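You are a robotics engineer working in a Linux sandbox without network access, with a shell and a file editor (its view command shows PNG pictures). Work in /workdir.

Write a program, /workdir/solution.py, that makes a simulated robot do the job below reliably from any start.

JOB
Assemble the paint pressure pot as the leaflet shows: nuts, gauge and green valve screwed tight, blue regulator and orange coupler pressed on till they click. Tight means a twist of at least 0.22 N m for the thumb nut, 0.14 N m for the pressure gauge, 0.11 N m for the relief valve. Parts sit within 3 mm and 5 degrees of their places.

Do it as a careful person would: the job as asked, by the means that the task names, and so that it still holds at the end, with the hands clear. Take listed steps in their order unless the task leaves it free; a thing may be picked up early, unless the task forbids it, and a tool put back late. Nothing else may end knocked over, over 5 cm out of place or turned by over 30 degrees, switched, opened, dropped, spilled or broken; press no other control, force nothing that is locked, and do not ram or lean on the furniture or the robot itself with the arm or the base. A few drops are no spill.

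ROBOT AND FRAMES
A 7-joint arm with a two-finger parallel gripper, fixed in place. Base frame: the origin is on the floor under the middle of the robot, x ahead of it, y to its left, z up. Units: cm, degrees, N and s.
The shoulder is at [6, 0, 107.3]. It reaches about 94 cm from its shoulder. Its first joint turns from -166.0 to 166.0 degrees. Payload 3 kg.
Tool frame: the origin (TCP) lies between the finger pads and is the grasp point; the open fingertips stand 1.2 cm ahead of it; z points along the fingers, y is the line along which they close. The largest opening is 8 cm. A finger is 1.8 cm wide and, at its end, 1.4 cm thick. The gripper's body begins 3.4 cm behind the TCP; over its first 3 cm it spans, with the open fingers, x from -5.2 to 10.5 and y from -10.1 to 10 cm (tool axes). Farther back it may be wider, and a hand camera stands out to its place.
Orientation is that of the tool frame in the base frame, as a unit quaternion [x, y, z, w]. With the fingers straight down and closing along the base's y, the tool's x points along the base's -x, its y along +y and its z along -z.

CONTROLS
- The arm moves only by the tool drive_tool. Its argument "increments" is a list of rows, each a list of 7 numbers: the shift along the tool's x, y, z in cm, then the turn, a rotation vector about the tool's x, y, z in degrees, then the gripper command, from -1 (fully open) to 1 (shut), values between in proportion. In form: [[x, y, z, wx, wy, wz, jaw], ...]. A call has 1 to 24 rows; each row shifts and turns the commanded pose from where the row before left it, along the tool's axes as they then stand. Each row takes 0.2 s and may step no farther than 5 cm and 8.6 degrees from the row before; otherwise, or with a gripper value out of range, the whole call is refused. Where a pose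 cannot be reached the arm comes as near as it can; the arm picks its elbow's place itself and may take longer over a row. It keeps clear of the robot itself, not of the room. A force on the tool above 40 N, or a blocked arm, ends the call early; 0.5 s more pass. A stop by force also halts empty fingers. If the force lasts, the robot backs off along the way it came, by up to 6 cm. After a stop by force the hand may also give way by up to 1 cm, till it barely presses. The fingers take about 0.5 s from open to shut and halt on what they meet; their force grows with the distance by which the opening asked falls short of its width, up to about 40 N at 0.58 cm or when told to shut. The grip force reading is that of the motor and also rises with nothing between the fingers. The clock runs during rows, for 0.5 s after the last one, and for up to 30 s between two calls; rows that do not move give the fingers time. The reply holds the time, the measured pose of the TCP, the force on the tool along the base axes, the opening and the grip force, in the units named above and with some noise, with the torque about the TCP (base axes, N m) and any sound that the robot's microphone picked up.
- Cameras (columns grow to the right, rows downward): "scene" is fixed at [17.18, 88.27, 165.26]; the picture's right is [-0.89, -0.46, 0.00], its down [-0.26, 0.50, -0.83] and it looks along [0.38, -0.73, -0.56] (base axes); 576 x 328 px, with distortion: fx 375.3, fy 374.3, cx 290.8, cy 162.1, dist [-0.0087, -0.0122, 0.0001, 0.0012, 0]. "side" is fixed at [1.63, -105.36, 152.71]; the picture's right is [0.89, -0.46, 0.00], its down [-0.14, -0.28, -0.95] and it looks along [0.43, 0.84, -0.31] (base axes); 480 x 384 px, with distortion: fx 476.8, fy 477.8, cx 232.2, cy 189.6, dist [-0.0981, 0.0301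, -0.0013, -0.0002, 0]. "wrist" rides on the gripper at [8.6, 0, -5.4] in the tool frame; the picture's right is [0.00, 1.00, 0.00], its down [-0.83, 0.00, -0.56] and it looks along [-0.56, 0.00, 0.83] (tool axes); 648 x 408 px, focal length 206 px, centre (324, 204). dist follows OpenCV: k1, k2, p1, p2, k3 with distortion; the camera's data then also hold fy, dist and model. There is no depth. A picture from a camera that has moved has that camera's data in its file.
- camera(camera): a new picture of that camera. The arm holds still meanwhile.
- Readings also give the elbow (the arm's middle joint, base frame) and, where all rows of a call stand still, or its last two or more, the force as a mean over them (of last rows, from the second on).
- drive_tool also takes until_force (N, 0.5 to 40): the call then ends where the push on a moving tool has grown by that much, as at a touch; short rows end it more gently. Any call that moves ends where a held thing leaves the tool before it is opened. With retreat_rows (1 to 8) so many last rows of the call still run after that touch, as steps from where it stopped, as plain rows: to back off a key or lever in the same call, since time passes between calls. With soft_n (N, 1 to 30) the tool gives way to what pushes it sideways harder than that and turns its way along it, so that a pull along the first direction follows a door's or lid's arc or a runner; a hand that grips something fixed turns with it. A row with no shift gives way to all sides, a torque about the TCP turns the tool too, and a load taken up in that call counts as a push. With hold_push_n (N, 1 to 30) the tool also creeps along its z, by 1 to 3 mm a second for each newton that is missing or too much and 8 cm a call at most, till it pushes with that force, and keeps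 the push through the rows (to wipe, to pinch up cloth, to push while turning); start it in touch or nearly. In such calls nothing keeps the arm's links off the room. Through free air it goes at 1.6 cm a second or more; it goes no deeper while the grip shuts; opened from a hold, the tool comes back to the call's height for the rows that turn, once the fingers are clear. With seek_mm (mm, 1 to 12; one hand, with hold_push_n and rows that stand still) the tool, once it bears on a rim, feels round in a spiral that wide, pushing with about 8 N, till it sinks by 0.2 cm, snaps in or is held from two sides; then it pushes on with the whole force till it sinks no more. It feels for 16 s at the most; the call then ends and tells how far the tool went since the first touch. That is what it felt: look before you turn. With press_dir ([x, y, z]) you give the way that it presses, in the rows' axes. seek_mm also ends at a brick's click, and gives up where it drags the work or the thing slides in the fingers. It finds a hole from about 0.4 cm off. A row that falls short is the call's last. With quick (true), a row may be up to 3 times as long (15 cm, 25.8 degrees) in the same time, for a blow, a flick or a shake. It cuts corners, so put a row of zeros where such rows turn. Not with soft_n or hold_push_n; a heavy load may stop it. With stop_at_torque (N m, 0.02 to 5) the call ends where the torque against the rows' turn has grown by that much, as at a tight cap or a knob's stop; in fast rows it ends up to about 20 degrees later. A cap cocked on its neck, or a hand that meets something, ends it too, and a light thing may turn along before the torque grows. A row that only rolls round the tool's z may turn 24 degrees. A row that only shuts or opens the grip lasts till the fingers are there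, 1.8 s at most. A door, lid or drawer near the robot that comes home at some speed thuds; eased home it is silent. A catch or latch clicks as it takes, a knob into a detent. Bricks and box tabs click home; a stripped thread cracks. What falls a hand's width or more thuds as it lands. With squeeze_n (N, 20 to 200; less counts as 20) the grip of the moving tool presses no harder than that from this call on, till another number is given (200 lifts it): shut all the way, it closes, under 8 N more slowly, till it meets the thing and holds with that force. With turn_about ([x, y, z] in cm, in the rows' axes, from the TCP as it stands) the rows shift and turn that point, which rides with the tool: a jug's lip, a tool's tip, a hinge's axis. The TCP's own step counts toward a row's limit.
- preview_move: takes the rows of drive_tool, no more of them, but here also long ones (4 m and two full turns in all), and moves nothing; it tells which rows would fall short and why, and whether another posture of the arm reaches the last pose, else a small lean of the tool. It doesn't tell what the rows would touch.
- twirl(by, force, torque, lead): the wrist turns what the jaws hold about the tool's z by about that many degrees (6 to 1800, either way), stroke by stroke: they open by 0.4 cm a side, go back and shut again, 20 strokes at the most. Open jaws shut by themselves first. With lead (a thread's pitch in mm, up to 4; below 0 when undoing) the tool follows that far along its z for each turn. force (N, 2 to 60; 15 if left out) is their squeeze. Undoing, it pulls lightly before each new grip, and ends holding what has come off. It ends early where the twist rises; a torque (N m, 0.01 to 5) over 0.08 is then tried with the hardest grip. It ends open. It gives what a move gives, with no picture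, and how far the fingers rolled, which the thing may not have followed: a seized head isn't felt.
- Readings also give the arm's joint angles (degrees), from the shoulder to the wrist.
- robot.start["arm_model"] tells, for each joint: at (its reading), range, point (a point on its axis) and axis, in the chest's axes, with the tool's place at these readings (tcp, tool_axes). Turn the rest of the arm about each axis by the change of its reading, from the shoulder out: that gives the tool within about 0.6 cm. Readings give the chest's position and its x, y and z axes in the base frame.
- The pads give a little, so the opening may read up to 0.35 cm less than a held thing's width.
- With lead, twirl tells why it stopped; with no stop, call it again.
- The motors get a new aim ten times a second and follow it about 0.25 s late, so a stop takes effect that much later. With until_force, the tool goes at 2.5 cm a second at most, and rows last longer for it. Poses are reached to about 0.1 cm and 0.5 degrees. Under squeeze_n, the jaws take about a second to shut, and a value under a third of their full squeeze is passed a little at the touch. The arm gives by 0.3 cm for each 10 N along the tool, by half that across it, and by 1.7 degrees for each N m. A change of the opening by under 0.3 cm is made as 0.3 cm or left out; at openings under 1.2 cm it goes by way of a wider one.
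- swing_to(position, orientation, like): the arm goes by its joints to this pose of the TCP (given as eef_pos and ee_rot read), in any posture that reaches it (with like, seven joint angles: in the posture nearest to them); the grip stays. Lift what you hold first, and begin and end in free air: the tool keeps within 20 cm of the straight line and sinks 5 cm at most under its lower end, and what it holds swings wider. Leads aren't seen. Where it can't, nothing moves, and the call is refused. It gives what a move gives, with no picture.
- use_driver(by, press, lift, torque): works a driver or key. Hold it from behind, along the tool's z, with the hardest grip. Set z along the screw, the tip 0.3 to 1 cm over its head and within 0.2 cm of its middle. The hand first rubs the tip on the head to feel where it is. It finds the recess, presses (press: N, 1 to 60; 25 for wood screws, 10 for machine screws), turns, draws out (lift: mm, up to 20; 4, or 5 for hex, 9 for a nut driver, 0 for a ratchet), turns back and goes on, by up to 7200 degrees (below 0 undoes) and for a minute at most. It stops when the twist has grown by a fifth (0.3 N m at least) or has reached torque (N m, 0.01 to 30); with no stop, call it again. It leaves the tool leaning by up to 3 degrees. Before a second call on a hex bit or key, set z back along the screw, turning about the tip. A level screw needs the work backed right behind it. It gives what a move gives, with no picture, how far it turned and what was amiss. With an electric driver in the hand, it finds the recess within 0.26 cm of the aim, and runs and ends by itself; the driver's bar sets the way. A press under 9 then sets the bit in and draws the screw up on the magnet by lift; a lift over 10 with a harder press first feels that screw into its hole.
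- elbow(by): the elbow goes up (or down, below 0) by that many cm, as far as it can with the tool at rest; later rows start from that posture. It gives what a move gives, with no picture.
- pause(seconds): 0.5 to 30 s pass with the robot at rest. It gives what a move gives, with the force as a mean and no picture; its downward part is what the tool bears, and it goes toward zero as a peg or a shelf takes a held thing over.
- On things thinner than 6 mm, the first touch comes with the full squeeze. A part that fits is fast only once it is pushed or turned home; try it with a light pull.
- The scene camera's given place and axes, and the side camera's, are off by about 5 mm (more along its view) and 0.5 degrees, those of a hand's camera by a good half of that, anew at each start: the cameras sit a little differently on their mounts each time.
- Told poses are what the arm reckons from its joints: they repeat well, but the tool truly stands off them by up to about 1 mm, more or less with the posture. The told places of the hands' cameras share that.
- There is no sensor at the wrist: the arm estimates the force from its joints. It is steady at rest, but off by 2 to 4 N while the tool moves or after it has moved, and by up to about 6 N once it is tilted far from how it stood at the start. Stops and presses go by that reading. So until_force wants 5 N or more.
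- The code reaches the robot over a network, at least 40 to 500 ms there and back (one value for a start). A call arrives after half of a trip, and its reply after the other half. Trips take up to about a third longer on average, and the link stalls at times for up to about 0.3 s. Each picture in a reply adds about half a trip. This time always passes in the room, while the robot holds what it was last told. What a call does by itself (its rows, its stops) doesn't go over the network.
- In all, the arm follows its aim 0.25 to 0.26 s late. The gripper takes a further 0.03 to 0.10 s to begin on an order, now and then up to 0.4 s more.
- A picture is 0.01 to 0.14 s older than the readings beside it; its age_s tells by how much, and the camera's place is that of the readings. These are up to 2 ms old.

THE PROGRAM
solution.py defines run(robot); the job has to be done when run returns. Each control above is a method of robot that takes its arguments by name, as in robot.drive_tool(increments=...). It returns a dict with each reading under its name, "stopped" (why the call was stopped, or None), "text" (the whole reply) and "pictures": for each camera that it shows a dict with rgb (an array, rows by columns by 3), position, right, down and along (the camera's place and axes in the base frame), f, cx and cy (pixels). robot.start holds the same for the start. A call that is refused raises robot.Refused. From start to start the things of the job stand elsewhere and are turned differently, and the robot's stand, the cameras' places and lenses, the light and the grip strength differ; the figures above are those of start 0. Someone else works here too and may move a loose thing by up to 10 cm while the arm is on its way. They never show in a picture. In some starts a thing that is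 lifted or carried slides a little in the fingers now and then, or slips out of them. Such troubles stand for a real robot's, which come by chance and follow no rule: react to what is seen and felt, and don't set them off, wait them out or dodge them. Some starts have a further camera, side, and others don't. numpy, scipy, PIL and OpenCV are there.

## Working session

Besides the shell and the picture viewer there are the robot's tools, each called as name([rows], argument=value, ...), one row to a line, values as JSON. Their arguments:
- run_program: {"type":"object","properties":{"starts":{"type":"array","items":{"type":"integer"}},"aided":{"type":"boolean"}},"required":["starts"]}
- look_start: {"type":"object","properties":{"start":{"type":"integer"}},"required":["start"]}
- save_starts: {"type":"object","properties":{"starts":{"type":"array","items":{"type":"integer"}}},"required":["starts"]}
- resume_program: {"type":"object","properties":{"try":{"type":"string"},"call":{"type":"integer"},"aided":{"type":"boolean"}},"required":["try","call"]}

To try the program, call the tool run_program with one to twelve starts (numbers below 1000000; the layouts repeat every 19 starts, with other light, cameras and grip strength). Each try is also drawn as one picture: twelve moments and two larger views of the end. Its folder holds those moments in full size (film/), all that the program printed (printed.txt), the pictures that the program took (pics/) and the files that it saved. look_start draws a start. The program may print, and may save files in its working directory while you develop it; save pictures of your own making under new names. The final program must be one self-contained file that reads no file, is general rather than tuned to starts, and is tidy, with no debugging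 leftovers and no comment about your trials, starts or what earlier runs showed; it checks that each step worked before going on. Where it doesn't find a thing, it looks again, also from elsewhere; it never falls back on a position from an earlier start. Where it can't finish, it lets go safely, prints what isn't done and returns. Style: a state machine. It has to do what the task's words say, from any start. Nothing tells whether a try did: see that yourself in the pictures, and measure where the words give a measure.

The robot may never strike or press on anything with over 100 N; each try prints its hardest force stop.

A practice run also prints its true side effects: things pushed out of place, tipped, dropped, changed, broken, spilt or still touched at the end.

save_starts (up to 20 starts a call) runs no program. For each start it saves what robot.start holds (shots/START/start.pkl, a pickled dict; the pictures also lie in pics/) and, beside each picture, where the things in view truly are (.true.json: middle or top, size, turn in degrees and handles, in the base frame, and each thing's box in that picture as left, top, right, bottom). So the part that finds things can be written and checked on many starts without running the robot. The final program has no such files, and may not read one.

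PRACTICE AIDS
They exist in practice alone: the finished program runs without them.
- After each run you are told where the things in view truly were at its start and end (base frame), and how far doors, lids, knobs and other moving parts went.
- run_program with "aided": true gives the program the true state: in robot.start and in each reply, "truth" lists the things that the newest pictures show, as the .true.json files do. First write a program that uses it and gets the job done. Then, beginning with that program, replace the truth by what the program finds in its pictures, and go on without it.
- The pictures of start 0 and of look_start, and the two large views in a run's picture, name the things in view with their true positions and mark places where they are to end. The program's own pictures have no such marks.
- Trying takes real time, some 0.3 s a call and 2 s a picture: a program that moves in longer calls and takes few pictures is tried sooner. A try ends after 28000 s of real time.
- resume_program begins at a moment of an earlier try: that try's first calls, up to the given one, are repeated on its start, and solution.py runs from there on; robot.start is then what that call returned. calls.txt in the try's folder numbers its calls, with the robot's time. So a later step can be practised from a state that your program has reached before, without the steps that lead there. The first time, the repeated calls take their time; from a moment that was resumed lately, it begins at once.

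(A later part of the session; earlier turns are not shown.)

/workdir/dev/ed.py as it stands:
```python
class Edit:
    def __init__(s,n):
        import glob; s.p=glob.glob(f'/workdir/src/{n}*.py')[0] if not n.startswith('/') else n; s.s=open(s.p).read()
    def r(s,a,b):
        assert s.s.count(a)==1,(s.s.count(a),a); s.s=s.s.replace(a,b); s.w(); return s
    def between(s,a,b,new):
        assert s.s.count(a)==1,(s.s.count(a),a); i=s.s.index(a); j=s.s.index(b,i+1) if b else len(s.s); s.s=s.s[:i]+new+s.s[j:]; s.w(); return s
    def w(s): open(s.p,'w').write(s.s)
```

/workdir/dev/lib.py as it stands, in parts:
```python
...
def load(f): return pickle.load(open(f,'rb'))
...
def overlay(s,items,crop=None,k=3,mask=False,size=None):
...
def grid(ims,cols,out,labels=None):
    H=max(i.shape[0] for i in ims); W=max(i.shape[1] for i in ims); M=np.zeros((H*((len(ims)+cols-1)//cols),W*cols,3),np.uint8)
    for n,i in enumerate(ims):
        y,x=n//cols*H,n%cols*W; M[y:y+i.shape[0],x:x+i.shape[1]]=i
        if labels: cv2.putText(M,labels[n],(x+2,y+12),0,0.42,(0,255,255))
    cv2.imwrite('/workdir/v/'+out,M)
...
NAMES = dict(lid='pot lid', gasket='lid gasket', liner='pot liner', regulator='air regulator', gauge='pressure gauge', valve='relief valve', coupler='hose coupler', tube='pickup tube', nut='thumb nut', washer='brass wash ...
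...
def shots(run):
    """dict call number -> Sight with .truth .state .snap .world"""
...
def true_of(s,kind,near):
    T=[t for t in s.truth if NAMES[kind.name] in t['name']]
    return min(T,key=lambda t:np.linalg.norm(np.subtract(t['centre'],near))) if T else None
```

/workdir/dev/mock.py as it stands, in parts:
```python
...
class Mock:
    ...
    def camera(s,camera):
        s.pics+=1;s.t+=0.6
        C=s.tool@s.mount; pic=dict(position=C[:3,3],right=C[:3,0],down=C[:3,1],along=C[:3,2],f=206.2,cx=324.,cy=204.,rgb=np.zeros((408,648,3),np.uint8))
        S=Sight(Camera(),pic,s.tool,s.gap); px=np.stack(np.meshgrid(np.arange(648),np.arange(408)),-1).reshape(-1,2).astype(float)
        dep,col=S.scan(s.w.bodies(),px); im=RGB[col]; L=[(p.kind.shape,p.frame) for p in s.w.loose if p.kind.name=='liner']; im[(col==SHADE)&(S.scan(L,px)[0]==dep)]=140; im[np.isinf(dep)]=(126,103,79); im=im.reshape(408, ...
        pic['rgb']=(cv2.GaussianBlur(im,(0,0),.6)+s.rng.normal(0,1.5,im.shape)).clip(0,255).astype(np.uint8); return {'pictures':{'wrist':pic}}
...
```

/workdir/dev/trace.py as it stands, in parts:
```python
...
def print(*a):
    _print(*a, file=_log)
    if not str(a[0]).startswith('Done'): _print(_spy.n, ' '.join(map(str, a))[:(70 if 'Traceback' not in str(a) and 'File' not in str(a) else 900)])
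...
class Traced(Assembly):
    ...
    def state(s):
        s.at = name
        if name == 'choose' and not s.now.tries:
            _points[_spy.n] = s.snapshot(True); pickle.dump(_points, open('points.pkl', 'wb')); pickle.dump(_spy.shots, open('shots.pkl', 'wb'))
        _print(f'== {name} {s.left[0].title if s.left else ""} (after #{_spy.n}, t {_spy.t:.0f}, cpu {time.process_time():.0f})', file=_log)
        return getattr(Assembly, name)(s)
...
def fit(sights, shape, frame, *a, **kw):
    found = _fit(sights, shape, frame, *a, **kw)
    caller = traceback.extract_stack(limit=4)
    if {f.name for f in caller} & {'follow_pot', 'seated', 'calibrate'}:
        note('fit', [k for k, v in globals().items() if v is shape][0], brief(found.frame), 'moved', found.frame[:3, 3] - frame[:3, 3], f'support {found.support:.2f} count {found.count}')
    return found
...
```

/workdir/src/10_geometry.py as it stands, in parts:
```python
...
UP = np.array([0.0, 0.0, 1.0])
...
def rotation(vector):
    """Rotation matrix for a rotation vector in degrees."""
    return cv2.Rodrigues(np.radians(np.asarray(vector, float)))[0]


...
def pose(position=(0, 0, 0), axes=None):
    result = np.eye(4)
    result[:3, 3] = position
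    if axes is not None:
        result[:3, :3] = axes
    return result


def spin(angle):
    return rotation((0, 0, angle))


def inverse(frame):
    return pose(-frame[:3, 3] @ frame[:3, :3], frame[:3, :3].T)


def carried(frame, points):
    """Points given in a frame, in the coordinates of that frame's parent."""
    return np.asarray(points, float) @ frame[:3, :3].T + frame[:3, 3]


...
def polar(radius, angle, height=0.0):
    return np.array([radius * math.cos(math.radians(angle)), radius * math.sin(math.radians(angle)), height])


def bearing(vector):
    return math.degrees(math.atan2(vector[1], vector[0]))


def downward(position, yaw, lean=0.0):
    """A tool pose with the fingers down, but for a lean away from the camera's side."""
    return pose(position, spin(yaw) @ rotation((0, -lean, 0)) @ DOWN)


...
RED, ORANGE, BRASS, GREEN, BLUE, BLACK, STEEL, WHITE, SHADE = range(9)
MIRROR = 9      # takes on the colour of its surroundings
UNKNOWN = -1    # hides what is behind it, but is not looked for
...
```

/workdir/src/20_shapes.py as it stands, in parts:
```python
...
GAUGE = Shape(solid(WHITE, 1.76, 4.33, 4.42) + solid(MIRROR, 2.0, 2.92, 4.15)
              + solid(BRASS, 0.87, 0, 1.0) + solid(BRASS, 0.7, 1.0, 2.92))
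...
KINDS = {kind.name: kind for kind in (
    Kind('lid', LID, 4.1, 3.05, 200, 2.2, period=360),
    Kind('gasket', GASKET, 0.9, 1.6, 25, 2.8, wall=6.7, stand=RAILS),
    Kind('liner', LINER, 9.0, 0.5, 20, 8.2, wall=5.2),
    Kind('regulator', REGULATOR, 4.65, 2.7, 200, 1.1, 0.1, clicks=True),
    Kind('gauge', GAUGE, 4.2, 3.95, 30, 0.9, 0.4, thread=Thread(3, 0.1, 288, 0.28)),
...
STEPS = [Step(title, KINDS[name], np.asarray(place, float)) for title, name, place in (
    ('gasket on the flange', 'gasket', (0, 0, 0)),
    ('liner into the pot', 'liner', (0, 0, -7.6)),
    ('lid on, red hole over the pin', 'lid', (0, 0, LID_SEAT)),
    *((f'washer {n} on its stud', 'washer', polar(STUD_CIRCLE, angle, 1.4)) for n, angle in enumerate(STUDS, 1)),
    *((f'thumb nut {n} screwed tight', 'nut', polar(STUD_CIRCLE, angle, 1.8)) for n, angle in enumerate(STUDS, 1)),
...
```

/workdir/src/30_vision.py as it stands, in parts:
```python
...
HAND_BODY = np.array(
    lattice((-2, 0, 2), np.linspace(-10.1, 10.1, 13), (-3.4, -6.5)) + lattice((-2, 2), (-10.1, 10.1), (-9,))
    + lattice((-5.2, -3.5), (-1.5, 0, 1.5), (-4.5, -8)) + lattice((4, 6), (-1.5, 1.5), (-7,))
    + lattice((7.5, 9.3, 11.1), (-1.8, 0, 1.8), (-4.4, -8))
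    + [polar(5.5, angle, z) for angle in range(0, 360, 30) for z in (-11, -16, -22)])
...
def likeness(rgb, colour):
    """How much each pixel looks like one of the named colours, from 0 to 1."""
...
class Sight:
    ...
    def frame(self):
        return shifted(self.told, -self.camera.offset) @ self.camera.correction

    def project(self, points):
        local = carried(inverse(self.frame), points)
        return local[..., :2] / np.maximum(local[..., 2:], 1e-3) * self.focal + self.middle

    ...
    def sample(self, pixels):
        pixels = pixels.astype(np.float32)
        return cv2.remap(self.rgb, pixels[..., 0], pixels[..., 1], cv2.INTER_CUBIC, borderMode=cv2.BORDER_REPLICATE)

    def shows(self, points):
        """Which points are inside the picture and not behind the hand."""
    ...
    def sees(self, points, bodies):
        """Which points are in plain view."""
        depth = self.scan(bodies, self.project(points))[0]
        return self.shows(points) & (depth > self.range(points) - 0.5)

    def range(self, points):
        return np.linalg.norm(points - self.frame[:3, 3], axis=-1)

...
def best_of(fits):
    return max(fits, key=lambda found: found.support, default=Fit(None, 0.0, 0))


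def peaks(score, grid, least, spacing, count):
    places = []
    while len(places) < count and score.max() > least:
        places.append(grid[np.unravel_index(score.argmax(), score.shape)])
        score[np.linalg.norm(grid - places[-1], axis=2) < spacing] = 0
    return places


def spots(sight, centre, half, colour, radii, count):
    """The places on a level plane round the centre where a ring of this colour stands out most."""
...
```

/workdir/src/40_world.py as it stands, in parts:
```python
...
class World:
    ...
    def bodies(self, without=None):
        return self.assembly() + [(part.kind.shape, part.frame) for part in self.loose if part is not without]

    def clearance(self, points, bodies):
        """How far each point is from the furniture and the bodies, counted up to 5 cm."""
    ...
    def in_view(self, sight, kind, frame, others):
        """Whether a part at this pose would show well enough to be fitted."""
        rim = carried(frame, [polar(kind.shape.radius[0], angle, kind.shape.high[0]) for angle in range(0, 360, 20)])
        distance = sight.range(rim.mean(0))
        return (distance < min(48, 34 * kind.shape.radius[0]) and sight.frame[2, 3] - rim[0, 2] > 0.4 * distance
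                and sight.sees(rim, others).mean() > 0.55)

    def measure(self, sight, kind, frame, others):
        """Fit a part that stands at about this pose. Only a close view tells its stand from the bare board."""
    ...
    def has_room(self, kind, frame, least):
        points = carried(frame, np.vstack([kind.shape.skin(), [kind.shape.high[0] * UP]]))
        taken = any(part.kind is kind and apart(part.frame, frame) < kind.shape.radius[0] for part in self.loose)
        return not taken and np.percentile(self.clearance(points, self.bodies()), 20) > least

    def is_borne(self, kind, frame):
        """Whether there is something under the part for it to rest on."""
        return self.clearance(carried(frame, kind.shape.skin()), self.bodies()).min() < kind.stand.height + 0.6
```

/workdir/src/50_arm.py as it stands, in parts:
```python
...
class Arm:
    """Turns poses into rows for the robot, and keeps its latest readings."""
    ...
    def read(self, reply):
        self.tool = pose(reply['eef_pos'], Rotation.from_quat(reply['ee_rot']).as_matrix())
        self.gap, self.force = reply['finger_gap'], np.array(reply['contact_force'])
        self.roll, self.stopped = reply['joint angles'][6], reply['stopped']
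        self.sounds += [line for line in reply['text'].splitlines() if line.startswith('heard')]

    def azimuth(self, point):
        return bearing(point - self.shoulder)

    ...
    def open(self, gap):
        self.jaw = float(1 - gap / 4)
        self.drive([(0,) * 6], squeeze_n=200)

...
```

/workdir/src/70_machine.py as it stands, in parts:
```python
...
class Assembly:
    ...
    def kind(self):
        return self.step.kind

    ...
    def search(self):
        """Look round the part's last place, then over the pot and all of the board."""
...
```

View /workdir/v/a.png

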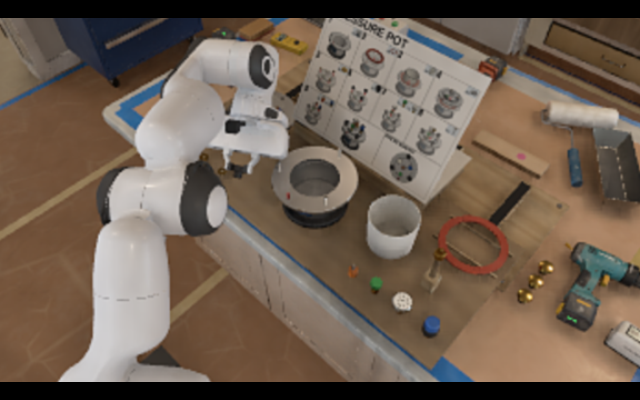

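```bash
cd /workdir; python3 - <<'E'
exec(open('/workdir/dev/lib.py').read())
d=load('/workdir/shots/0/start.pkl')
class R: start=d
arm=Arm(R)
for run,n,p,lean in (('020_start64',24,(51.45,26.54,106.4),60),('020_start64',115,(53.0,-16.19,108.81),50),('020_start62',32,(14.03,44.67,106.01),58),('020_start62',63,(33.86,24.77,107.81),45),('020_start57',123,(52.37,-16.65,110.81),50)):
    S=shots(run); s=S[max(k for k in S if k<n)]; t=downward(np.array(p),arm.azimuth(np.array(p)),-lean)
    c=s.world.clearance(carried(t,HAND_BODY),s.world.bodies()); print(run,n,c.min().round(2),HAND_BODY[c.argmin()].round(1),carried(inverse(s.world.board),carried(t,HAND_BODY[c.argmin()])).round(1))
ims=[];lab=[]
for run in ('020_start57','020_start62','020_start64'):
    S=shots(run); last=None; seen={}
    for n,s in S.items():
        if not s.state.startswith('fallen'): continue
        k=KINDS[s.state.split()[1]]; T=[t for t in s.truth if NAMES[k.name] in t['name'] and t['tilt']>10]
        if not T: continue
        seen[k.name]=seen.get(k.name,0)+1
        if seen[k.name]!=2: continue
        t=T[0]; c=s.project(np.array(t['centre'])); r=s.range(np.array(t['centre'])); h=int((k.shape.size+1.2)*206/r)
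        im=cv2.getRectSubPix(s.raw[...,::-1].copy(),(2*h,2*h),tuple(map(float,c)))
        ims.append(np.ascontiguousarray(cv2.resize(im,(200,200),interpolation=cv2.INTER_CUBIC)[::-1,::-1])); lab.append(f'{run[-2:]} {n} {k.name} {t["tilt"]}')
grid(ims,6,'a.png',lab)
E
```

```text
020_start64 24 -0.32 [ -2.  -10.1  -3.4] [-0.6  8.3  8.8]
020_start64 115 -0.06 [-5.2 -1.5 -8. ] [  1.  -32.2  12.4]
020_start62 32 -0.44 [ -2.  -10.1  -3.4] [0.  9.1 8.6]
020_start62 63 0.54 [-2.   6.7 -3.4] [-4.8 -6.5 11.3]
020_start57 123 4.43 [-2.   8.4 -3.4] [ -1.6 -21.5  13.8]
```

View /workdir/v/a.png

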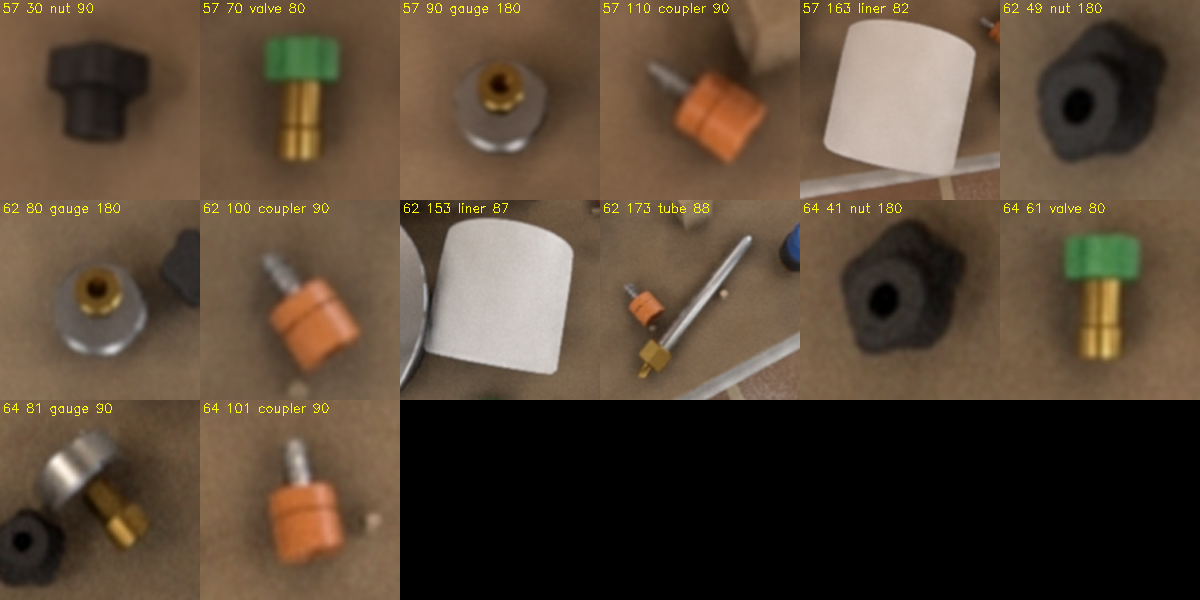

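```bash
cd /workdir; python3 - <<'E'
exec(open('/workdir/dev/lib.py').read())
import glob,os
for run in sorted(glob.glob('runs/020*')+glob.glob('runs/019*')):
    run=os.path.basename(run); S=load(f'runs/{run}/shots.pkl'); prev=None; out=[]
    for d in S:
        L=d['snap']['loose']
        if L is None: continue
        c=Counter(k for k,f,_ in L); need=Counter(st.kind.name for st in STEPS[d['snap']['done']:])
        if d['state'] in('approach','grasp') and '019' in run:
            miss=dict(need-c); extra=dict(c-need)
            if (miss,extra)!=prev and (miss or extra): out.append((d['n'],miss,extra))
            prev=(miss,extra)
        if '020' in run:
            has='tube' in c
            if has!=prev: out.append((d['n'],has))
            prev=has
    print(run,out)
S=shots('020_start57'); ims=[]
s=S[163]; ims=[np.ascontiguousarray(s.raw[::-1,::-1,::-1]),np.ascontiguousarray(S[141].raw[::-1,::-1,::-1])]
grid(ims,2,'a.png')
E
```

```text
019_start57 []
019_start58 []
019_start59 [(56, {'tube': 1}, {})]
019_start61 [(17, {}, {'nut': 1})]
019_start62 [(53, {'tube': 1}, {})]
019_start63 []
019_start64 []
019_start65 [(26, {'gauge': 1}, {'nut': 1}), (64, {'gauge': 1, 'tube': 1}, {'nut': 1}), (368, {'tube': 1}, {'nut': 1}), (417, {}, {'nut': 1})]
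020_start57 [(5, False), (17, True), (118, False)]
020_start62 [(5, False), (17, True), (171, False)]
020_start64 [(5, False), (17, True), (142, False)]
```

View /workdir/v/a.png

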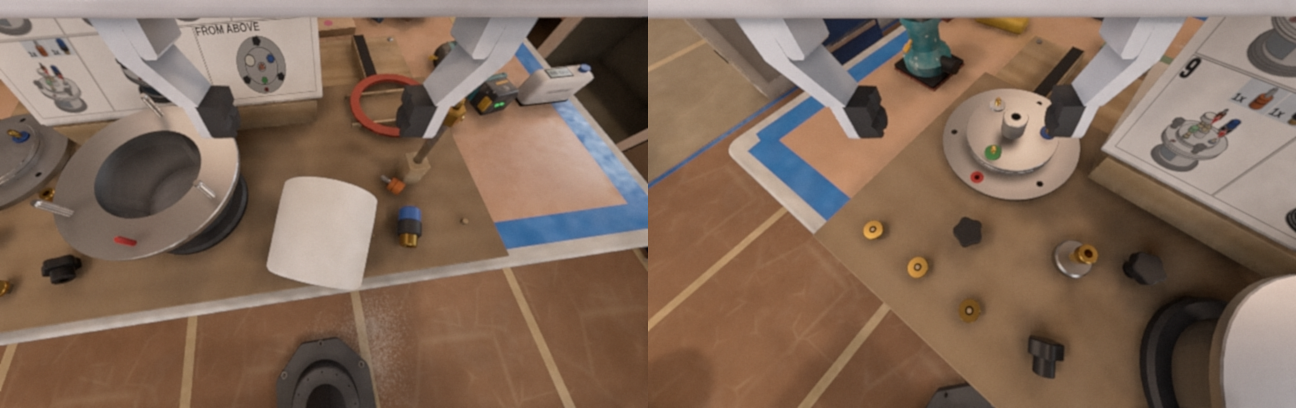

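```bash
cd /workdir; python3 - <<'E'
exec(open('/workdir/dev/lib.py').read())
ims=[];lab=[]
for run,name in (('019_start59','tube'),('019_start62','tube'),('019_start65','tube'),('019_start65','gauge'),('020_start57','tube'),('020_start64','tube')):
    S=shots(run); K=sorted(S); k=KINDS[name]
    for a,b in zip(K,K[1:]):
        if S[a].world and any(p.kind is k for p in S[a].world.loose) and not any(p.kind is k for p in S[b].world.loose):
            s=S[a]; p=[p for p in s.world.loose if p.kind is k][0]; oth=s.world.bodies(p); f=s.world.measure(s,k,p.frame,oth)
            t=true_of(s,k,p.frame[:3,3]); print(run,a,name,f.support,f.count,(f.frame-p.frame)[:3,3],s.range(p.frame[:3,3]),t and carried(p.frame,k.shape.middle)-t['centre'])
            ims.append(overlay(s,[(k.shape,p.frame,oth)],size=300)); lab.append(f'{run[-2:]} {a}'); break
for run in ('019_start61','019_start65'):
    S=shots(run); s=S[sorted(S)[8]]
    print([(carried(inverse(s.world.board),p.frame[:3,3]).round(1)) for p in s.world.loose if p.kind.name=='nut'])
grid(ims,6,'a.png',lab)
E
```

```text
019_start59 39 tube 0.5 32 [ 0.04  -0.058  0.   ] 19.32808287307927 [ 0.02  -0.043 -0.102]
019_start62 37 tube 0.5161290322580645 31 [ 0.107 -0.026  0.   ] 18.846537904173125 [-0.116  0.057 -0.178]
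019_start65 48 tube 0.5128205128205128 39 [ 0.062 -0.01   0.   ] 20.128253898275656 [-0.034  0.091  0.028]
019_start65 370 gauge 0.8923076923076924 65 [ 0.045 -0.011  0.   ] 16.60074067820329 [0.065 0.113 0.088]
020_start57 116 tube 0.391304347826087 23 [ 0.037 -0.101  0.   ] 20.983436142860967 [ 0.009 -0.005  0.004]
020_start64 140 tube 0.25925925925925924 27 [-0.088 -0.574 -0.358] 31.850064043934587 [ 0.256  0.097 -0.062]
[array([-2.9, 23. ,  0. ]), array([-2.9, 30. ,  0. ]), array([-2.9, 37.1,  0. ]), array([22.5, 31.3,  0. ])]
[array([-3. , 23.1,  0. ]), array([-3., 30.,  0.]), array([-2.9, 37.1,  0. ])]
```

View /workdir/v/a.png

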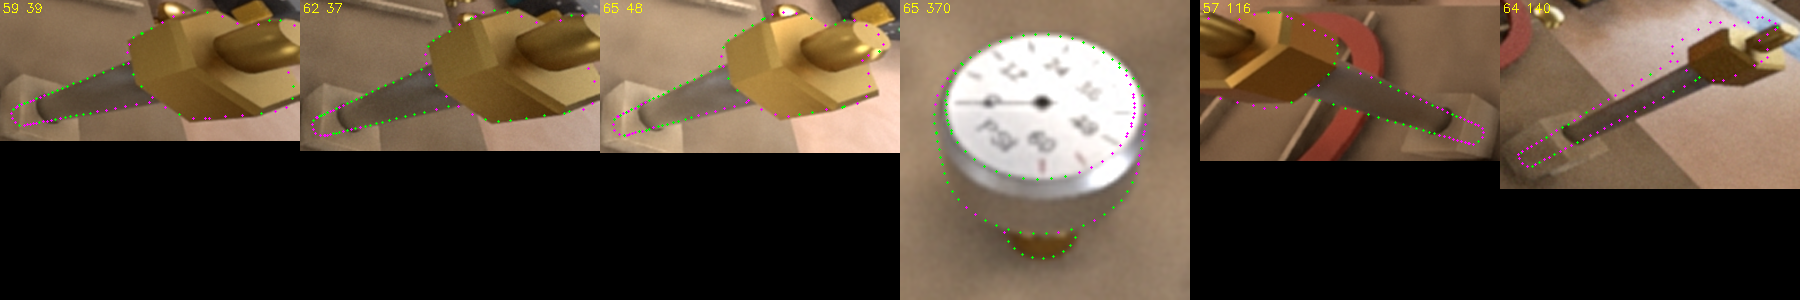

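```bash
cd /workdir; python3 - <<'E'
exec(open('/workdir/dev/lib.py').read())
S=shots('019_start65'); k=KINDS['gauge']; ims=[];lab=[]
for n,s in S.items():
    if n>30 or not s.world: continue
    t=true_of(s,k,np.zeros(3))
    if not t: continue
    fr=pose(np.array(t['centre'])-k.shape.middle); oth=[b for b in s.world.bodies() if b[0] is not GAUGE]
    f=s.world.measure(s,k,fr,oth); sp=spots(s,(*(s.frame[:3,3]+polar(8,bearing(s.frame[:3,2])))[:2],s.world.floor+4.42),30,WHITE,(0,1.76),8)
    print(n,s.state,'inview',s.world.in_view(s,k,fr,oth),round(f.support,2),f.count,[round(float(np.linalg.norm(p[:2]-fr[:2,3])),1) for p in sp],[p.kind.name for p in s.world.loose].count('gauge'),s.camera.gains)
    if s.world.in_view(s,k,fr,oth): ims.append(overlay(s,[(k.shape,f.frame,oth)],size=220)); lab.append(str(n))
grid(ims,6,'a.png',lab)
E
```

```text
5 calibrate inview True 0.68 31 [0.3, 26.4, 27.7, 12.7, 13.6, 32.1, 14.4, 20.7] 0 [1. 1. 1.]
7 calibrate inview False 0.0 0 [13.2, 35.9, 59.9, 34.9, 36.1, 57.6, 26.2, 27.8] 0 [1. 1. 1.]
9 calibrate inview False 0.0 0 [54.7, 34.6, 58.5, 63.1, 14.7, 48.1, 25.2, 16.4] 0 [1. 1. 1.]
11 calibrate inview False 0.0 0 [58.9, 61.7, 60.9, 58.8, 66.0, 31.5, 37.1, 39.4] 0 [1. 1. 1.]
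13 survey inview False 0.0 0 [89.0, 65.1, 56.3, 35.2, 36.3, 73.4, 60.8, 90.0] 0 [0.713 0.7   0.7  ]
15 survey inview True 0.91 54 [0.2, 40.1, 10.8, 6.0, 12.6, 35.2, 33.2, 13.1] 0 [0.713 0.7   0.7  ]
17 survey inview False 0.0 0 [24.7, 59.8, 46.4, 26.9, 42.9, 20.1, 13.3, 33.1] 0 [0.713 0.7   0.7  ]
19 survey inview True 0.96 50 [0.1, 35.7, 38.7, 23.7, 12.7, 10.3, 16.3, 24.4] 0 [0.713 0.7   0.7  ]
21 survey inview False 0.0 0 [23.7, 54.1, 40.1, 86.9, 72.4, 25.8, 60.7, 63.5] 0 [0.713 0.7   0.7  ]
23 survey inview False 0.0 0 [56.3, 86.9, 65.4, 63.2, 60.6, 93.7, 72.9, 78.7] 0 [0.713 0.7   0.7  ]
26 approach inview False 0.0 0 [55.2, 40.3, 17.5, 51.0, 14.4, 36.7, 41.3, 40.2] 0 [0.713 0.7   0.7  ]
28 grasp inview False 0.0 0 [30.2, 26.7, 29.1, 29.7, 44.8, 33.6, 33.1, 25.1] 0 [0.713 0.7   0.7  ]
```

View /workdir/v/a.png

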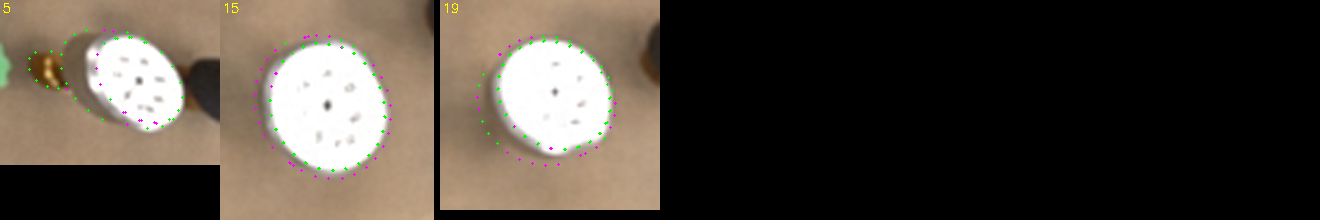

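```bash
cd /workdir; python3 - <<'E'
exec(open('/workdir/dev/lib.py').read())
S=shots('019_start65'); k=KINDS['gauge']
for n in (15,17,19,26):
    s=S[n]; w=s.world
    print(n,[(p.kind.name,*carried(inverse(w.board),p.frame[:3,3]).round(1).tolist()) for p in w.loose if carried(inverse(w.board),p.frame[:3,3])[1]<0])
s=S[15]; w=s.world; w.search(s,k,[w.floor]); print([p.kind.name for p in w.loose])
s=S[19]; w=s.world; t=true_of(s,k,np.zeros(3)); fr=pose(np.array(t['centre'])-k.shape.middle); f=w.measure(s,k,fr,w.bodies()); print(f.frame[:3,3],fr[:3,3],w.floor,f.support,w.has_room(k,f.frame,-.45),w.is_borne(k,f.frame))
cv2.imwrite('v/a.png',np.ascontiguousarray(S[19].raw[::-1,::-1,::-1]))
E
```

```text
15 []
17 [('gasket', 14.5, -33.8, 0.8), ('liner', 3.5, -19.5, 0.0), ('regulator', -8.5, -38.5, 0.0), ('valve', -8.5, -25.0, 0.0), ('coupler', -8.5, -19.0, 0.0), ('tube', -0.1, -32.4, 0.0)]
19 [('gasket', 14.5, -33.8, 0.8), ('liner', 3.5, -19.5, 0.0), ('regulator', -8.5, -38.5, 0.0), ('valve', -8.5, -25.0, 0.0), ('coupler', -8.5, -19.0, 0.0), ('tube', -0.1, -32.5, 0.0)]
26 [('gasket', 14.5, -33.9, 0.8), ('liner', 3.6, -19.6, 0.0), ('regulator', -8.5, -38.5, 0.0), ('valve', -8.5, -25.1, 0.0), ('coupler', -8.5, -19.1, 0.0), ('tube', -0.1, -32.5, 0.0), ('nut', -8.5, -38.7, 0.0)]
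['lid', 'nut', 'nut', 'nut', 'washer', 'washer', 'washer']
[53.765 12.471 99.313] [54.4  12.   97.59] 97.67837538372933 0.96 True False
```

View /workdir/v/a.png

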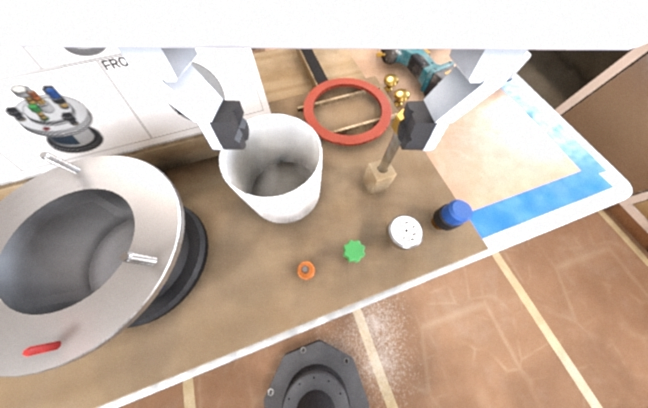

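```bash
cd /workdir; cp -r src src_019; python3 - <<'E'
exec(open('/workdir/dev/ed.py').read())
g=Edit('10')
g.r('''def tilt(frame):
''','''def pointing(axis):
    """Axes whose z lies along the given one and whose y is level."""
    return spin(bearing(axis)) @ rotation((0, math.degrees(math.atan2(math.hypot(*axis[:2]), axis[2])), 0))


def unit(vector):
    return vector / (np.linalg.norm(vector) + 1e-12)


def tilt(frame):
''')
g.r('''    def skin(self, spacing=1.5):''','''    def marks(self):
        """For each colour that stands out, how wide it is and where its middle lies."""
        for colour in set(self.colour) - {MIRROR, STEEL, SHADE, UNKNOWN}:
            own = self.colour == colour
            bulk = (self.radius ** 2 * (self.high - self.low))[own]
            yield colour, self.radius[own].max(), UP * np.average((self.low + self.high)[own] / 2, weights=bulk)

    def skin(self, spacing=1.5):''')

s=Edit('20')
s.r('''    def turnings(self, frame):''','''    @property
    def topples(self):
        return self.shape.height > self.shape.extent

    def turnings(self, frame):''')

v=Edit('30')
v.r('''def search_pot(''','''def locate(sights, place, colour, radius, bodies):
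    """Where on the last sight's ray through the place the others see that colour too, and the sights that see it."""
    offsets = np.arange(-4 - radius, 4 + radius, 0.2)
    points = place + offsets[:, None] * unit(place - sights[-1].frame[:3, 3])
    seen = np.array([sight.sees(points, bodies) & (sight.range(points) < 45) for sight in sights])
    match = np.array([likeness(sight.sample(sight.project(points)[None]), colour)[0] for sight in sights])
    votes = (seen * (2 * match - 1))[:-1].sum(0) * seen[-1]
    votes = np.clip(1 - np.abs(offsets[:, None] - offsets) / (1.5 * radius), 0, 1) @ votes
    best = votes.argmax()
    views = [sight for sight, row in zip(sights, seen) if row[best] and votes[best] > 0]
    return points[best], sorted(views, key=lambda sight: sight.range(points[best]))[:3]


def coverage(sights, shape, points):
    """For each row of points, the share that looks like any of the shape's colours."""
    colours = {STEEL if colour == MIRROR else colour for colour in shape.colour} - {SHADE}
    hits = shown = 0
    for sight in sights:
        rgb, seen = sight.sample(sight.project(points)), sight.shows(points)
        hits = hits + (np.max([likeness(rgb, colour) for colour in colours], 0) * seen).sum(1)
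        shown = shown + seen.sum(1)
    return hits / np.maximum(shown, points.shape[1])


def fit_any_way_up(sights, kind, mark, point, others):
    """The best fit of a part whose mark lies at about this point."""
    shape, core = kind.shape, kind.shape.skin() * (0.6, 0.6, 1)
    axes = np.array([polar(math.sqrt(1 - z * z), 137.508 * k, z) for k, z in enumerate(np.linspace(-1, 1, 1500))])
    score = coverage(sights, shape, point + np.array([(core - mark) @ pointing(axis).T for axis in axes]))
    fits = []
    for axis in peaks(score[None], axes[None], max(0.4, 0.75 * score.max()), 0.55, 26):
        for start in kind.turnings(pose(point, pointing(axis)) @ pose(-mark)):
            found = fit(sights, shape, start, (0.5, 0.5, 0.5, 12, 12, 12), others, (7, 4, 2))
            covered = coverage(sights, shape, carried(found.frame, core)[None])[0]
            fits.append(found._replace(support=found.support * min(1, covered + 0.2)))
    return best_of(fits)


def search_pot(''')
E
cat > dev/t9.py <<'E'
exec(open('/workdir/dev/lib.py').read())
ims=[];lab=[]
runs=sys.argv[1].split(',')
for run in runs:
    S=shots(run); groups=[]
    for n,s in S.items():
        if s.state.startswith('fallen'):
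            if not groups or groups[-1][0]!=s.state or n-groups[-1][1][-1].n>3: groups.append((s.state,[]))
            groups[-1][1].append(s)
    for st,G in groups:
        k=KINDS[st.split()[1]]; G=G[-3:]; w=G[-1].world; bodies=w.bodies(); T0=time.time(); res=[]
        s=G[-1]; centre=s.frame[:3,3]+polar(8,bearing(s.frame[:3,2]))
        for colour,radius,mark in k.shape.marks():
            for place in spots(s,(*centre[:2],w.floor+radius),30,colour,(0,radius),6):
                p,V=locate(G,place,colour,radius,bodies)
                if len(V)>1:
                    f=fit_any_way_up(V,k,mark,p,bodies)
                    if f.frame is not None: res.append((f,V))
        res.sort(key=lambda r:-r[0].support); out=[]
        for f,V in res[:4]:
            c=carried(f.frame,k.shape.middle); t=true_of(V[0],k,c) or true_of(V[1],k,c)
            out.append(f'{f.support:.2f}/{f.count} tilt {tilt(f.frame):.0f} '+(f'(true {t["tilt"]}) {(c-t["centre"]).round(1)}' if t else ''))
        print(run[-2:],G[0].n,k.name,f'{time.time()-T0:.1f}s',' | '.join(out))
        if res: ims.append(overlay(res[0][1][0],[(k.shape,res[0][0].frame,bodies)],size=150)); lab.append(f'{run[-2:]} {G[0].n}')
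grid(ims,8,'a.png',lab)
E
python3 dev/t9.py 020_start57,020_start62,020_start64
```

```text
57 30 nut 9.3s 1.00/21 tilt 146 (true 0) [-0.  -0.1  1.2] | 0.97/158 tilt 90 (true 90) [0.  0.1 0.4] | 0.67/33 tilt 67 (true 0) [0.2 0.7 0.5] | 0.58/65 tilt 102 (true 90) [  1.1 -12.5   1.9]
57 50 nut 6.1s 0.95/111 tilt 178 (true 0) [0.  0.1 1.5] | 0.94/142 tilt 90 (true 90) [0.  0.1 0.3] | 0.44/86 tilt 123 (true 0) [27.7 -4.6 -1. ]
57 70 valve 1.4s 0.91/151 tilt 69 (true 80) [-0.  -0.   0.1] | 0.83/162 tilt 70 (true 80) [-0.  -0.   0.1] | 0.76/168 tilt 81 (true 80) [-0.  -0.1  0.2] | 0.31/47 tilt 135 (true 80) [  0.1 -17.6   0. ]
57 90 gauge 4.5s 0.84/23 tilt 160 (true 180) [-11.4   6.6  -3.1] | 0.82/68 tilt 177 (true 180) [ 0.1  0.  -0.2] | 0.58/24 tilt 158 (true 180) [-10.9   6.2  -2.3] | 0.43/51 tilt 141 (true 180) [22.7 14.  -4.2]
57 110 coupler 0.7s 0.83/134 tilt 93 (true 90) [0.  0.  0.2]
57 141 nut 9.3s 1.00/123 tilt 179 (true 0) [0.  0.2 1.5] | 0.82/55 tilt 107 (true 0) [-0.   0.2  0.3] | 0.53/134 tilt 116 (true 90) [ 0.2  0.2 -0.2] | 0.44/99 tilt 87 (true 0) [22.2 21.9 -1.1]
57 163 liner 6.0s 0.69/468 tilt 83 (true 82) [ 0.  -0.2  0. ] | 0.22/129 tilt 29 (true 82) [  8.2 -29.2   1.3] | 0.21/119 tilt 123 (true 82) [-29.5   6.1  -5.5] | 0.11/147 tilt 139 (true 82) [26.3  1.8  1.3]
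62 49 nut 8.3s 1.00/128 tilt 178 (true 0) [-0.2  0.1  1.3] | 0.92/130 tilt 175 (true 180) [-0.1  0.2 -0. ] | 0.46/72 tilt 124 (true 0) [18.9 -1.2  2.3] | 0.46/103 tilt 116 (true 0) [ 1.  25.5 -1.3]
62 80 gauge 2.5s 0.91/70 tilt 179 (true 180) [-0.  -0.  -0.1] | 0.82/17 tilt 160 (true 180) [-11.5  -4.5  -2.7] | 0.47/26 tilt 90 (true 180) [ 6.8 24.  -4.2] | 0.27/133 tilt 91 (true 180) [ 9.7 10.7  3.5]
62 100 coupler 0.3s 0.87/136 tilt 95 (true 90) [-0.1 -0.  -0. ]
62 131 nut 7.6s 1.00/126 tilt 178 (true 0) [-0.1  0.1  1.3] | 1.00/125 tilt 179 (true 180) [-0.1  0.1 -0. ] | 0.49/93 tilt 82 (true 0) [ 1.4 31.8 -2.4] | 0.40/96 tilt 111 (true 0) [-2.2 30.  -3.6]
62 153 liner 4.2s 0.49/458 tilt 99 (true 87) [ 0.6 -0.  -0.1] | 0.25/365 tilt 114 (true 87) [15.1 10.   1.7] | 0.18/78 tilt 128 (true 87) [ 25.8 -21.    4.3] | 0.16/114 tilt 141 (true 87) [-23.6 -15.5  -2.4]
62 173 tube 0.4s 0.57/42 tilt 14 (true 88) [-4.9  3.1 -5.2] | 0.45/46 tilt 137 (true 88) [22.9  0.9  0.4]
64 41 nut 5.4s 0.99/127 tilt 178 (true 180) [0.1 0.2 0. ] | 0.98/131 tilt 28 (true 0) [ 0.4 -0.   0.2] | 0.51/66 tilt 143 (true 0) [20.3 19.1 -2.4]
64 61 valve 1.1s 0.82/153 tilt 66 (true 80) [ 0.1 -0.   0.1] | 0.81/144 tilt 74 (true 80) [-0.1 -0.   0.1] | 0.73/161 tilt 75 (true 80) [-0.1 -0.1  0.2] | 0.27/30 tilt 142 (true 80) [  0.3 -18.   -0.2]
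64 81 gauge 4.5s 0.80/22 tilt 146 (true 90) [-6.1 15.8 -1.5] | 0.75/15 tilt 157 (true 90) [-6.1  8.9 -2.1] | 0.65/71 tilt 153 (true 90) [-0.1 -0.6 -1.4] | 0.64/107 tilt 128 (true 90) [ 0.2 -0.  -0.3]
64 101 coupler 0.8s 0.96/131 tilt 92 (true 90) [ 0.1 -0.1  0.1] | 0.31/14 tilt 145 (true 90) [ -1.2 -15.7  -0.9] | 0.25/40 tilt 86 (true 90) [18.3 14.1  1.2] | 0.15/83 tilt 35 (true 90) [16.4 15.9  2.7]
64 133 nut 8.6s 1.00/124 tilt 2 (true 0) [ 0.1  0.2 -0. ] | 0.94/129 tilt 178 (true 180) [0.1 0.2 0. ] | 0.83/89 tilt 4 (true 0) [-0.   0.3  0.1] | 0.50/84 tilt 80 (true 0) [23.6 22.1 -2. ]
64 155 liner 4.2s 0.35/208 tilt 127  | 0.20/108 tilt 72  | 0.18/81 tilt 143  | 0.09/213 tilt 87 
```

```bash
cd /workdir; cat > dev/t10.py <<'E'
exec(open('/workdir/dev/lib.py').read())
from scipy.optimize import minimize
def truth_fit(run,ns,name):
    S=shots(run); V=[S[n] for n in ns]; k=KINDS[name]; t=[t for s in V for t in s.truth if NAMES[name] in t['name'] and t['tilt']>10][0]
    fits=[]
    for h in range(0,360,20):
        ax=spin(h)@rotation((0,t['tilt'],0)); fr=pose(t['centre'],ax)@pose(-k.shape.middle)
        for st in k.turnings(fr): fits.append(fit(V,k.shape,st,(.3,.3,.05,.1,.1,10),(),(6,3,2)))
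    return V,k,best_of(fits),t
if __name__=='__main__':
  ims=[];lab=[]
  for run,ns,name in (('020_start57',(70,72,74),'valve'),('020_start64',(81,83,85),'gauge'),('020_start57',(90,92,94),'gauge'),('020_start64',(101,103,105),'coupler'),('020_start57',(30,32,34),'nut'),('020_start62',(173,175,177),'tube'),('020_start57',(163,165,167),'regulator'),('020_start62',(153,155,157),'liner')):
    V,k,f,t=truth_fit(run,ns,name); print(name,t,round(f.support,2),carried(f.frame,k.shape.middle)-t['centre'],'lowest',carried(f.frame,k.shape.skin(.3))[:,2].min()-V[0].world.floor, V[0].world.floor)
    for s in V[:2]: ims.append(overlay(s,[(k.shape,f.frame,[])],size=300)); lab.append(name)
  grid(ims,4,'a.png',lab)
E
python3 dev/t10.py
```

```text
Traceback (most recent call last):
  File "/workdir/dev/t10.py", line 13, in <module>
    V,k,f,t=truth_fit(run,ns,name); print(name,t,round(f.support,2),carried(f.frame,k.shape.middle)-t['centre'],'lowest',carried(f.frame,k.shape.skin(.3))[:,2].min()-V[0].world.floor, V[0].world.floor)
            ~~~~~~~~~^^^^^^^^^^^^^
  File "/workdir/dev/t10.py", line 4, in truth_fit
    S=shots(run); V=[S[n] for n in ns]; k=KINDS[name]; t=[t for s in V for t in s.truth if NAMES[name] in t['name'] and t['tilt']>10][0]
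                     ~^^^
KeyError: 74
```

View /workdir/v/a.png

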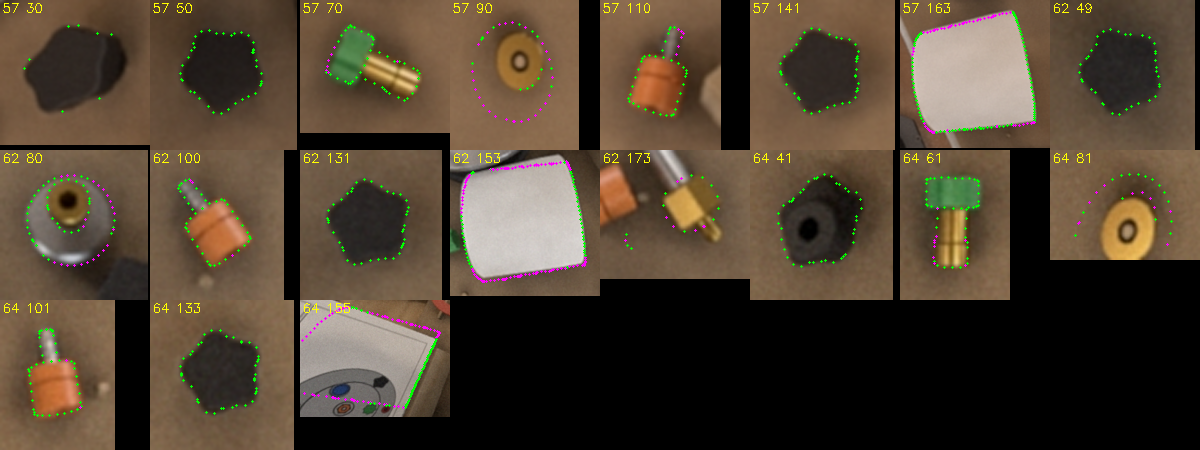

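```bash
cd /workdir; sed -i 's/V=\[S\[n\] for n in ns\]/V=[S[n] for n in S if ns[0]<=n<=ns[-1]]/' dev/t10.py; python3 dev/t10.py
```

```text
valve {'name': 'relief valve', 'centre': [51.6, -1.7, 98.7], 'size': [2.6, 2.6, 4.0], 'yaw': -90.0, 'tilt': 80, 'foot_top_z': [96.7, 100.7]} 0.77 [ 0.011 -0.055  0.022] lowest -0.03624108044768093 97.65366419953136
gauge {'name': 'pressure gauge', 'centre': [57.7, 26.0, 99.6], 'size': [4.0, 4.0, 4.4], 'yaw': -23.0, 'tilt': 90, 'foot_top_z': [96.8, 102.3]} 0.73 [ 0.127  0.013 -0.009] lowest 0.0025608440942050947 97.58756329107561
gauge {'name': 'pressure gauge', 'centre': [62.4, 28.5, 99.8], 'size': [4.0, 4.0, 4.4], 'yaw': -47.0, 'tilt': 180, 'foot_top_z': [97.6, 102.0]} 0.91 [ 0.048  0.008 -0.047] lowest -0.11250220322932591 97.65366419953136
coupler {'name': 'hose coupler', 'centre': [53.1, -11.4, 98.6], 'size': [2.0, 2.0, 3.6], 'yaw': 86.0, 'tilt': 90, 'foot_top_z': [97.2, 100.0]} 0.94 [ 0.092 -0.07   0.012] lowest 0.02481355964673071 97.58756329107561
nut {'name': 'thumb nut', 'centre': [52.7, 26.6, 98.8], 'size': [3.1, 3.2, 2.7], 'yaw': -64.0, 'tilt': 90, 'foot_top_z': [96.6, 101.0]} 0.97 [0.035 0.154 0.068] lowest -0.34976041957166615 97.65366419953136
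tube {'name': 'pickup tube', 'centre': [46.1, 13.7, 98.4], 'size': [2.3, 2.0, 14.4], 'yaw': 75.0, 'tilt': 88, 'foot_top_z': [96.7, 100.2]} 0.83 [-0.024 -0.08  -0.022] lowest 0.016086153671139414 97.47846545084113
regulator {'name': 'air regulator', 'centre': [52.0, -18.3, 99.2], 'size': [3.2, 3.2, 5.3], 'yaw': 71.0, 'tilt': 90, 'foot_top_z': [96.9, 101.4]} 0.89 [ 0.043 -0.006  0.003] lowest -0.03117087388038442 97.65366419953136
liner {'name': 'pot liner', 'centre': [41.8, 30.3, 102.9], 'size': [10.9, 10.9, 9.4], 'yaw': 130.0, 'tilt': 87, 'foot_top_z': [95.9, 109.9]} 0.87 [-0.039 -0.063  0.009] lowest 0.12559543967041975 97.47846545084113
```

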